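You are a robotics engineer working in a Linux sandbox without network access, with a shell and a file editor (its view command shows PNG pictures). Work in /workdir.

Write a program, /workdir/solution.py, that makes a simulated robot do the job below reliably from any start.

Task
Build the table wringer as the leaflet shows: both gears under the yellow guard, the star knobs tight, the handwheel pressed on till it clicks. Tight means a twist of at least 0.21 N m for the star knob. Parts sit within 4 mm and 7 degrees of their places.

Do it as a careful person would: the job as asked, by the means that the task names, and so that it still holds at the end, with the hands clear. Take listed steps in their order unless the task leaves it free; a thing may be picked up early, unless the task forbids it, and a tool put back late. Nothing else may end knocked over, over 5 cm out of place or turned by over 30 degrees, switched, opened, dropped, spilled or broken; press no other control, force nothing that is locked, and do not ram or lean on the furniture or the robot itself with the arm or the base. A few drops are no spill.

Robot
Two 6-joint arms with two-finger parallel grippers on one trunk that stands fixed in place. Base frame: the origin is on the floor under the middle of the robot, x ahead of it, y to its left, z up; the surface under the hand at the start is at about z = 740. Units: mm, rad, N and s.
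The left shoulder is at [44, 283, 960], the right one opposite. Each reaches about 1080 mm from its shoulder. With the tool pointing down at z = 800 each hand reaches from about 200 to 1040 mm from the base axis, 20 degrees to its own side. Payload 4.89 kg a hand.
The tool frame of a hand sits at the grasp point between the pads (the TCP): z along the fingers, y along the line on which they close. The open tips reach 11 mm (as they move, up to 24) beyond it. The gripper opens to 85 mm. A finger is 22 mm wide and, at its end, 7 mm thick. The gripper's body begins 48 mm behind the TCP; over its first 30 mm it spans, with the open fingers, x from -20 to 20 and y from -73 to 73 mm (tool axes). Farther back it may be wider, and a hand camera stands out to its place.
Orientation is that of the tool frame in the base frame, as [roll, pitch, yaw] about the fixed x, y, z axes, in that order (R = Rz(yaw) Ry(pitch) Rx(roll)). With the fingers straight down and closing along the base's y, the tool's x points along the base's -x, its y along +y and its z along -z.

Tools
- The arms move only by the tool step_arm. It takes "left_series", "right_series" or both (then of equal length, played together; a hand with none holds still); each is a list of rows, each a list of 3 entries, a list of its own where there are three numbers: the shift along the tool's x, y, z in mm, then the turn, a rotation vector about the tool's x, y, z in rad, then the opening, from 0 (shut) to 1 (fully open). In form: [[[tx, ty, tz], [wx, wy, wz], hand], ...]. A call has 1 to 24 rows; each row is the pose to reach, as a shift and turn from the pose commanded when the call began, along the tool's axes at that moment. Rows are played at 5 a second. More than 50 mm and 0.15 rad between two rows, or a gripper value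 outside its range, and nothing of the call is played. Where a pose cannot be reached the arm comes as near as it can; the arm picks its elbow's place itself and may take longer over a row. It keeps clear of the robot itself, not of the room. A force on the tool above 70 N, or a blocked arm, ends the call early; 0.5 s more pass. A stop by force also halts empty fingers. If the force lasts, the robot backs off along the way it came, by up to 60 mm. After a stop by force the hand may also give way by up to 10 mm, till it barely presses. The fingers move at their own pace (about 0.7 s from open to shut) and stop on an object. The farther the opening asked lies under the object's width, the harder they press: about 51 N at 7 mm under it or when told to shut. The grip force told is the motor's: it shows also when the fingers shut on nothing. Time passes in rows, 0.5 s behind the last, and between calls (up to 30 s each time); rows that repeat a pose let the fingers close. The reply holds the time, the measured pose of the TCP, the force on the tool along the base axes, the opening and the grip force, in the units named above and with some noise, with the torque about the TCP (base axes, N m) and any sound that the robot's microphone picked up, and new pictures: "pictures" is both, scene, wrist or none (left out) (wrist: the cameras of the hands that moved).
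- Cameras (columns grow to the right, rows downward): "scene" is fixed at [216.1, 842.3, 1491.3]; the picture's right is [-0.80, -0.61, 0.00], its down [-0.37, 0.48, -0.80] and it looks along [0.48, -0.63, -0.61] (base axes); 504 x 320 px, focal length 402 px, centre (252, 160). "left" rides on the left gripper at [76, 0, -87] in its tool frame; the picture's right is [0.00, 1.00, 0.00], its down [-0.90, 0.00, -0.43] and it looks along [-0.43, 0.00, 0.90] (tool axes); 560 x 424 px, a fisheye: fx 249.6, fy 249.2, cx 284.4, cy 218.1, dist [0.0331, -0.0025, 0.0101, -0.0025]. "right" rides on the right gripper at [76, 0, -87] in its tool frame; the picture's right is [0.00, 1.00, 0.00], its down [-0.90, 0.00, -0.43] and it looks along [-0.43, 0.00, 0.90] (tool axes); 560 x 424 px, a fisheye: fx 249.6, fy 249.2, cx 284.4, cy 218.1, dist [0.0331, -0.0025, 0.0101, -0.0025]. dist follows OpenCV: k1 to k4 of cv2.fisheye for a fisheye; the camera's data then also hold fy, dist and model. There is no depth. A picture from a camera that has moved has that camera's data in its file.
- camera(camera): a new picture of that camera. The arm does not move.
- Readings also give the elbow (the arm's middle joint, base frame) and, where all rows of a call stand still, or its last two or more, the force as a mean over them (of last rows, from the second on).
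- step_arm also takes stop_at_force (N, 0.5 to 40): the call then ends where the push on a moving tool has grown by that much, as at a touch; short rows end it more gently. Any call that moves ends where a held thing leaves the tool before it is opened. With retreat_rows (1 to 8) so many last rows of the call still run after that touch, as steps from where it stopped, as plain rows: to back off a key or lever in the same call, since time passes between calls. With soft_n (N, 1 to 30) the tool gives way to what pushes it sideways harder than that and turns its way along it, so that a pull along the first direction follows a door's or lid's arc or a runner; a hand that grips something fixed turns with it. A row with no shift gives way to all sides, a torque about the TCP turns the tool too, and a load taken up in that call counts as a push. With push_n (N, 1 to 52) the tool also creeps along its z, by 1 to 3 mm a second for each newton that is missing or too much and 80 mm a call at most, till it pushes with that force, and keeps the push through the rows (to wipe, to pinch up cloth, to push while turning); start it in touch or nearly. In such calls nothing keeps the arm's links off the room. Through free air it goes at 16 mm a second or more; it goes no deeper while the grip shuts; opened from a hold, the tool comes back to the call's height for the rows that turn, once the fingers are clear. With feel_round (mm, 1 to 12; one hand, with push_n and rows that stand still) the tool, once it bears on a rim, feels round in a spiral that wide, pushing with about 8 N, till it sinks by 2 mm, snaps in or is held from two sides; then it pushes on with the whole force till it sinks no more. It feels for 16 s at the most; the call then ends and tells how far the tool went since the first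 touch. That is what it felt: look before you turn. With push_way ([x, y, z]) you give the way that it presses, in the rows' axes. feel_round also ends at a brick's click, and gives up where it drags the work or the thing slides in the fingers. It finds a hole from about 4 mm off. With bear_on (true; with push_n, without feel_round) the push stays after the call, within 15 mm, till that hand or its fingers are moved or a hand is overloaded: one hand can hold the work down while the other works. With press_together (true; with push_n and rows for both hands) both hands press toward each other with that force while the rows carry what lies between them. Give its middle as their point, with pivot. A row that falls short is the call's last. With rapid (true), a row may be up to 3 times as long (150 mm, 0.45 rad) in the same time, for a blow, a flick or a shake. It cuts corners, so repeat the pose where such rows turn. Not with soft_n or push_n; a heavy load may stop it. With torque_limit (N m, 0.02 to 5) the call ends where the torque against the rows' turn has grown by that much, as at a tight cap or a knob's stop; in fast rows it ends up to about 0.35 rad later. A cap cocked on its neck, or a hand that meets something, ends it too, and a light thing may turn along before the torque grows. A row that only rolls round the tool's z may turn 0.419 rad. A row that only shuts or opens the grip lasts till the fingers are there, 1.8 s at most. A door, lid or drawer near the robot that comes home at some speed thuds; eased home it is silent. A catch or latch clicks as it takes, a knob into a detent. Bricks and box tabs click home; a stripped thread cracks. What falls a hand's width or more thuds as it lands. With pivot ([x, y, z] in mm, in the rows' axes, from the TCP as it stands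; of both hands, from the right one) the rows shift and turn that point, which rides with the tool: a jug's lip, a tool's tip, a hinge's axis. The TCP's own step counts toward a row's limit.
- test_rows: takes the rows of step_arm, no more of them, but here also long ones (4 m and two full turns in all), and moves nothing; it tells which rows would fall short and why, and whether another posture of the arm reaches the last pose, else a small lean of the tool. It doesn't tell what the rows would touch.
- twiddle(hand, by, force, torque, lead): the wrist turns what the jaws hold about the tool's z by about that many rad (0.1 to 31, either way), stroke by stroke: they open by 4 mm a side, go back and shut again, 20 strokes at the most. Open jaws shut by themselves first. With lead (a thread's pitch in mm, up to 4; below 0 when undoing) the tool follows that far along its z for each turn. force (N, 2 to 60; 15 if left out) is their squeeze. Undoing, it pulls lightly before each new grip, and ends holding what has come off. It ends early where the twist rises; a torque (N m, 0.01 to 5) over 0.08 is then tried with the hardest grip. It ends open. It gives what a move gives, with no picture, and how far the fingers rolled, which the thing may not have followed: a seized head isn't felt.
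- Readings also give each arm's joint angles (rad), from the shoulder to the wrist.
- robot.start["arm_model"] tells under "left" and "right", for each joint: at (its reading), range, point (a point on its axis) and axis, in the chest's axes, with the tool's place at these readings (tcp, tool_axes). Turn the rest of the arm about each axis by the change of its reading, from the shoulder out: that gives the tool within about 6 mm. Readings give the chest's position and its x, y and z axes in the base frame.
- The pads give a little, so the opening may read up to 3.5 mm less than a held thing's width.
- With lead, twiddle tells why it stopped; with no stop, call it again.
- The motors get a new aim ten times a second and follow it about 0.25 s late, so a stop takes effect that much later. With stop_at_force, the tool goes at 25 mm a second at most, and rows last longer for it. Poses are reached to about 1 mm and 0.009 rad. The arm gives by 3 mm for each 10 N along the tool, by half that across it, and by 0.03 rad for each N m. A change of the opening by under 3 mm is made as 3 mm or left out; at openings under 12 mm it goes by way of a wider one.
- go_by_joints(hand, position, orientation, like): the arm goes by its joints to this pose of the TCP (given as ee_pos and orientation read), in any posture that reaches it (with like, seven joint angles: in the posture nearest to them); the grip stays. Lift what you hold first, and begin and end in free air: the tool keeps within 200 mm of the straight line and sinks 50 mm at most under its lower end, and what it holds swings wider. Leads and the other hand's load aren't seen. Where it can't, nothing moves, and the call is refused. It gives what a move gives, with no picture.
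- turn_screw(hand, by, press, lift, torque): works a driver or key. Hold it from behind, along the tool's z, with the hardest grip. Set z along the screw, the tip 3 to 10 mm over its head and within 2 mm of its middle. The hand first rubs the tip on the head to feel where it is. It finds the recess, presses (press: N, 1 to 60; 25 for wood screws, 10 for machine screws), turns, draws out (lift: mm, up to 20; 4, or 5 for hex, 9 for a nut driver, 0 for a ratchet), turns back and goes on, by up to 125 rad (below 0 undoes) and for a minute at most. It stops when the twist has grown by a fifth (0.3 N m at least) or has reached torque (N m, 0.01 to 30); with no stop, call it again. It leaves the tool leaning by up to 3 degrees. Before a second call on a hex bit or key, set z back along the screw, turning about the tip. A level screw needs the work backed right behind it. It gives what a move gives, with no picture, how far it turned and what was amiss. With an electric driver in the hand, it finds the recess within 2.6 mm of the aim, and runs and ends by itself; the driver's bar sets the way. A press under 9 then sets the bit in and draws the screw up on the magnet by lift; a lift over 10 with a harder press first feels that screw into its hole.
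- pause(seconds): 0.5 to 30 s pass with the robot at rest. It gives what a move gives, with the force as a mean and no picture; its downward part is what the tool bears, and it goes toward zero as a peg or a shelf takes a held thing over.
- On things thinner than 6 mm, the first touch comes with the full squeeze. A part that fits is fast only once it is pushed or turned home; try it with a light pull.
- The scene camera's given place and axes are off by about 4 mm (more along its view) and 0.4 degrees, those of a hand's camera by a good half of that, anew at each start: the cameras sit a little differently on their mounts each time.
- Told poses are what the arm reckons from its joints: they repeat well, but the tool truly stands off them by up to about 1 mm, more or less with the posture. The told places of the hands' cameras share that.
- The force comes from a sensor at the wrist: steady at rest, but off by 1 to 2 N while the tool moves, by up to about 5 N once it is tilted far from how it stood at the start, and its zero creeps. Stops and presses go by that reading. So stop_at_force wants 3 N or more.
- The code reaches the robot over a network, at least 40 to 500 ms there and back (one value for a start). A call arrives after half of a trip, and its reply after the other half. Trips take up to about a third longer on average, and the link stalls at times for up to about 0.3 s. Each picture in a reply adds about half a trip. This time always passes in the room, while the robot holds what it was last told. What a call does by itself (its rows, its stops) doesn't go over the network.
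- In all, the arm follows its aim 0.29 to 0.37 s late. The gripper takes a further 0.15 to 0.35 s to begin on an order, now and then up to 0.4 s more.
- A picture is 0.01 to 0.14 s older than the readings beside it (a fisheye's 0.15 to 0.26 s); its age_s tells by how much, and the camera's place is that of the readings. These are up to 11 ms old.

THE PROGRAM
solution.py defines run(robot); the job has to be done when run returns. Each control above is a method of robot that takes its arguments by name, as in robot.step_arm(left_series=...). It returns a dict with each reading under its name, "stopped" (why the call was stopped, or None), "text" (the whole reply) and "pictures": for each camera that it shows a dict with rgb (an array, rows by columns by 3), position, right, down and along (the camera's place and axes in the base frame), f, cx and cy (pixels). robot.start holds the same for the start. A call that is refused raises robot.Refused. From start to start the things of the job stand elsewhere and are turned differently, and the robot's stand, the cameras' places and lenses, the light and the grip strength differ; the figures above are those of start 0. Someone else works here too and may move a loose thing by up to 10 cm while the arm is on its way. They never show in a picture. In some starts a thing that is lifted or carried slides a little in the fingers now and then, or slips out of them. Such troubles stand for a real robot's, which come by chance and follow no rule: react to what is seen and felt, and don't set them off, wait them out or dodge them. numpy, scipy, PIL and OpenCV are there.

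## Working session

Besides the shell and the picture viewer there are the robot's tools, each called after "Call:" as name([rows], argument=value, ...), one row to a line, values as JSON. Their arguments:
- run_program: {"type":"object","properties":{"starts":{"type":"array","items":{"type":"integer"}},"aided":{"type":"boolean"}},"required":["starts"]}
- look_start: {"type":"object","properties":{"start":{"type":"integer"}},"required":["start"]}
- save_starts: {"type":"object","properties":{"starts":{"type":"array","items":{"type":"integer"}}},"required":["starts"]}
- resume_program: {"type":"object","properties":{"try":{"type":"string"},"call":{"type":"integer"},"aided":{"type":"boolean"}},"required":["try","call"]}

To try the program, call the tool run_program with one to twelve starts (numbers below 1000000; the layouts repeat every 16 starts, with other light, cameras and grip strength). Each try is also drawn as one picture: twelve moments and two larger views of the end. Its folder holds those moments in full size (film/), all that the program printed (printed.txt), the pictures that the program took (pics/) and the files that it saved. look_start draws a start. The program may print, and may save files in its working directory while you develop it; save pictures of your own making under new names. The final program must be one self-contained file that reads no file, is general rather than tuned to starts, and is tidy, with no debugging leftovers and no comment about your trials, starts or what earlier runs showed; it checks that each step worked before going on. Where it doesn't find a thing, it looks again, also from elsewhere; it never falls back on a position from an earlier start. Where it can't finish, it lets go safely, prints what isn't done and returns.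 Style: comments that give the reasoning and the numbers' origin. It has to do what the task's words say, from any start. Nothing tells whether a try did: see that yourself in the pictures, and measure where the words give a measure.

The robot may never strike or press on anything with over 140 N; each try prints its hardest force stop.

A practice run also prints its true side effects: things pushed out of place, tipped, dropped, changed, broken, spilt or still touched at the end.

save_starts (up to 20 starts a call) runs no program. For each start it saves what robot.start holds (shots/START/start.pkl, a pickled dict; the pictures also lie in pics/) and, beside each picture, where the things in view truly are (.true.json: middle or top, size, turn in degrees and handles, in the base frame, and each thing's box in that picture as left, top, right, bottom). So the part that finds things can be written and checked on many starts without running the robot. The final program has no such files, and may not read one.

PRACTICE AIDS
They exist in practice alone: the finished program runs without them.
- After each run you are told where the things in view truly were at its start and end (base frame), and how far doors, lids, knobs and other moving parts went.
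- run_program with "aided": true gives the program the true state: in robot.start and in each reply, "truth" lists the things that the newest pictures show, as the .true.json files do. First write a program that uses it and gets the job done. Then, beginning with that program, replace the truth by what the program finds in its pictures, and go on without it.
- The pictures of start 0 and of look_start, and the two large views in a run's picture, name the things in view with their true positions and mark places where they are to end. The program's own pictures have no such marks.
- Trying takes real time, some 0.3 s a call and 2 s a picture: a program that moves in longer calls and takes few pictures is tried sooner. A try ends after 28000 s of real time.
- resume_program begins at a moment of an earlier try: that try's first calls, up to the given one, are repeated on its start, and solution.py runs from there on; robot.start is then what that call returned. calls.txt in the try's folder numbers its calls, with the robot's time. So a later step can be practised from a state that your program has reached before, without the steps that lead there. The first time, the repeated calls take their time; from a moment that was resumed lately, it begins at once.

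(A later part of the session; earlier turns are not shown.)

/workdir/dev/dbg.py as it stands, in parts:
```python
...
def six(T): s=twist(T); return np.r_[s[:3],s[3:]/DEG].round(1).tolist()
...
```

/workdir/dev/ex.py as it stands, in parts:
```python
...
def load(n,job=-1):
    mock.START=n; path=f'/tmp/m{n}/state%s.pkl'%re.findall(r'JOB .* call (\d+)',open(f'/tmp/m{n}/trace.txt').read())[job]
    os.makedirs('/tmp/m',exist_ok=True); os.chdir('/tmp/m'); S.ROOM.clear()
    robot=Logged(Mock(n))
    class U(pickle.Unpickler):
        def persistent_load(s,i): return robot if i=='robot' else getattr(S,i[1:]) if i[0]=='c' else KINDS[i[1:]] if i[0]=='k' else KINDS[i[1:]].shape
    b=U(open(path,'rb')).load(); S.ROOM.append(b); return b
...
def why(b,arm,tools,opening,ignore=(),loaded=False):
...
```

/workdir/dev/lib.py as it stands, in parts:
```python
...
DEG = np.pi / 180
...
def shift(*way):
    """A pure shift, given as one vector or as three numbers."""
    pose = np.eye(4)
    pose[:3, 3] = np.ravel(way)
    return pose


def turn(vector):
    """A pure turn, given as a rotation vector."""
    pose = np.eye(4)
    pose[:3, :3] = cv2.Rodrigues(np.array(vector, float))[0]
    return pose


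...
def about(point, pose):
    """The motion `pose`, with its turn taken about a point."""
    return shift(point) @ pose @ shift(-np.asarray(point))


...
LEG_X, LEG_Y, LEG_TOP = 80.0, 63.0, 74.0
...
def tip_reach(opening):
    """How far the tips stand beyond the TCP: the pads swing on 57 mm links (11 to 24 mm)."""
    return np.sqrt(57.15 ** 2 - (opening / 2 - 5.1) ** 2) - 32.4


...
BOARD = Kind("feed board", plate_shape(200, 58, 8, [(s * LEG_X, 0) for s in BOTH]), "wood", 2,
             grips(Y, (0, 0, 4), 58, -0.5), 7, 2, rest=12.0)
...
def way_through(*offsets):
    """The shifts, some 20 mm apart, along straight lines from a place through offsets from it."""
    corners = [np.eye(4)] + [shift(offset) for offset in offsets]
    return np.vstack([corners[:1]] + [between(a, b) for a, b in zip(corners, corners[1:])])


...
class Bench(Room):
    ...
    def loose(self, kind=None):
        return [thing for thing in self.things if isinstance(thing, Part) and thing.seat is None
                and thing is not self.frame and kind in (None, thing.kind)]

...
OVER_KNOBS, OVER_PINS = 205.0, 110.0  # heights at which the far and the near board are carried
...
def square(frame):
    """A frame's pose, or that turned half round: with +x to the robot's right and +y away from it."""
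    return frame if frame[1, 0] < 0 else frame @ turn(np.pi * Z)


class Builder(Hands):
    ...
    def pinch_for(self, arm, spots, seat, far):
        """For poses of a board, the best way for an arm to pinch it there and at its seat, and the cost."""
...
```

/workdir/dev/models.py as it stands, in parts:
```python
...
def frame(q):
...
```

View /workdir/view/a.png

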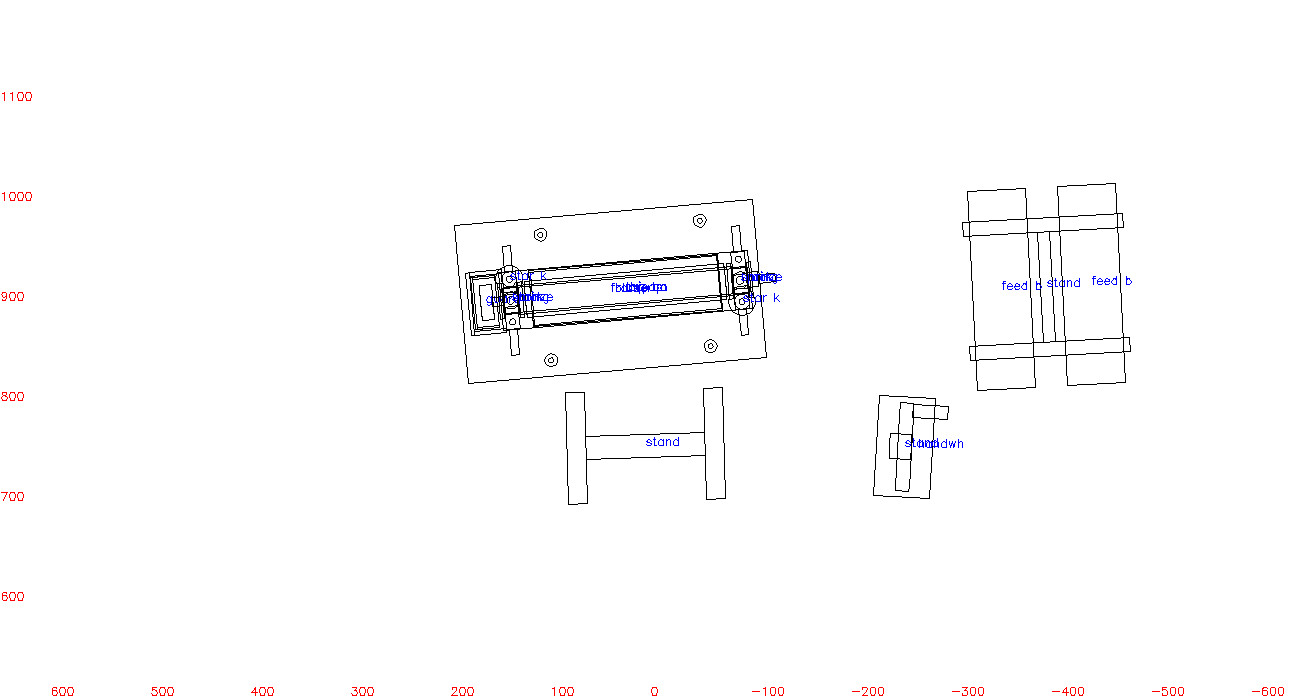

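```bash
cd /workdir/dev; cat > t.py <<'E'
from ex import *
OPT=[o for o in itertools.product([62,56,50,42,35],[0,7,12,17,22],[0,10,20,30]) if not(o[2] and o[1]>12)]
def pinches(end, far):
    poses, prices = [], []
    for out, back, swing in np.array(OPT) * DEG:
        along = np.array([-end * np.sin(out), 0, -np.cos(out)])
        pose = shift(-along * tip_reach(0) - 7 * np.array([-end * np.cos(out), 0, np.sin(out)]))
        pose[:3, :3] = np.c_[-Y, np.cross(along, -Y), along]
        lean = about(-11*Y*(swing>0), turn(-end*swing*Z) @ turn(back * X))
        poses.append(shift(end * 96.5, 8 if far else -8, 4.5) @ lean @ pose)
        prices.append(abs(out - 50 * DEG) + 2 * back+swing+(swing>0)*.5)
    return np.array(poses), np.array(prices)
S.pinches=pinches
for n in (8,1,5):
    b=load(n,15)
    print(n,six(b.frame.pose),six(b.rest.pose))
    seat = square(b.frame.pose) @ shift(0, LEG_Y, LEG_TOP)
    for arm in b.arms:
        holds,pr=pinches(arm.sense,True); L=[]
        for h,o in zip(holds,OPT):
            tools=np.vstack([way_through((OVER_KNOBS-LEG_TOP)*Z), way_through(20*(arm.sense*seat[:3,0]+Z))])@seat@h
            w=why(b,arm,tools,0,b.loose(BOARD))
            if w!='unreachable' and w[0][0][0]>7 and o[2]: L.append(f'{o}:{w[0][0][0]}/{w[1][6:]}')
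        print(arm.side,*L)
    rest=square(b.rest.pose)
    spots = np.array([rest @ shift(0, (a + c) / 2, 13.5) @ turn(np.arctan2(c - a, 138) * Z) @ shift(along * X)
                          for a, c in itertools.product((-32.5, 0, 32.5), repeat=2) for along in (-22, 0, 22)])
    for arm in b.arms: print(b.pinch_for(arm,spots,seat,True)[1].round(1))
E
time python t.py
```

```text
8 [910.0, 24.9, 740.0, 0.0, 0.0, -85.0] [754.7, 5.0, 740.0, 0.0, 0.0, -88.0]
left (62, 0, 10):11.0/0.81 (62, 7, 10):8.5/0.88 (56, 0, 10):10.7/0.77 (56, 7, 10):7.6/0.86 (50, 0, 10):10.9/0.71 (42, 0, 10):10.7/0.60 (35, 0, 10):10.7/0.47
right (62, 0, 10):11.1/0.21 (62, 0, 20):9.7/0.63 (62, 7, 10):12.4/0.42 (62, 12, 10):13.3/0.51 (56, 0, 20):10.5/0.58 (56, 7, 10):13.1/0.38 (56, 7, 20):7.7/0.68 (56, 12, 10):8.9/0.51 (50, 0, 20):11.5/0.49 (50, 7, 10):12.8/0.32 (50, 7, 20):7.1/0.63 (42, 7, 10):12.3/0.15
[1.5 1.5 3.1 1.5 1.5 3.1 1.4 1.4 inf 1.5 1.5 3.4 1.5 1.5 3.1 1.5 1.5 3.1 inf inf inf 2.  1.7 3.4 1.5 1.5 3.1]
[3.7 3.2 inf 4.6 3.3 inf inf 2.4 inf 4.2 2.5 3.2 3.7 3.2 inf 4.6 3.3 inf inf 2.2 2.2 4.2 3.  4.5 3.7 3.2 inf]
1 [920.0, 75.0, 740.0, 0.0, 0.0, -90.0] [763.9, 14.0, 740.0, 0.0, 0.0, -85.0]
left (62, 0, 10):11.1/0.55 (62, 7, 10):11.2/0.67 (62, 12, 10):8.3/0.74 (56, 0, 10):11.9/0.50 (56, 7, 10):9.4/0.65 (50, 0, 10):12.9/0.42 (50, 7, 10):9.1/0.61 (42, 0, 10):12.4/0.25
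right (62, 0, 10):11.1/0.36 (56, 0, 10):11.9/0.26 (56, 0, 20):10.5/0.60 (56, 7, 10):13.1/0.45 (56, 7, 20):7.7/0.68 (56, 12, 10):8.9/0.54 (50, 0, 20):11.5/0.52 (50, 7, 10):12.8/0.38 (50, 7, 20):7.1/0.64 (42, 7, 10):12.3/0.21
[2.3 2.3 3.7 2.2 2.2 3.8 2.1 2.1 inf 2.4 2.4 inf 2.3 2.3 3.7 2.2 2.2 3.8 3.4 2.7 inf 2.4 2.4 inf 2.3 2.3 3.7]
[3.6 2.3 3.2 4.6 3.2 inf inf 3.3 inf 3.9 2.2 2.2 3.6 3.2 inf 4.6 3.2 inf inf 2.1 2.1 3.9 2.2 3.  3.6 3.2 inf]
5 [910.0, 75.0, 740.0, 0.0, 0.0, -90.0] [733.6, 4.1, 740.0, -0.0, -0.0, -101.0]
left (62, 0, 10):10.3/0.64 (62, 7, 10):8.1/0.74 (56, 0, 10):9.3/0.59 (50, 0, 10):8.7/0.52 (42, 0, 10):8.5/0.40 (35, 0, 10):8.4/0.23
right (62, 0, 10):11.1/0.48 (62, 7, 10):12.4/0.57 (62, 12, 10):8.9/0.62 (56, 0, 10):11.9/0.41 (56, 0, 20):10.5/0.68 (56, 7, 10):13.1/0.55 (56, 7, 20):7.7/0.75 (56, 12, 10):8.9/0.62 (50, 0, 10):12.9/0.28 (50, 0, 20):11.5/0.61 (50, 7, 10):12.8/0.49 (50, 7, 20):7.1/0.71 (42, 7, 10):12.3/0.37 (35, 7, 10):7.2/0.15
[2.5 2.5 4.  2.5 2.5 4.  2.5 2.5 inf 2.5 3.4 inf 2.5 2.5 4.  2.5 2.5 4.  inf inf inf inf inf inf 2.5 2.7 5.4]
[3.4 2.1 2.1 4.4 2.1 2.1 inf 2.2 2.2 3.5 2.  2.  3.4 2.1 2.1 4.4 2.1 2.1 inf 2.  2.  3.5 2.  2.  3.4 2.1 2.1]
real	0m26.016s
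user	0m25.991s
sys	0m0.071s
```

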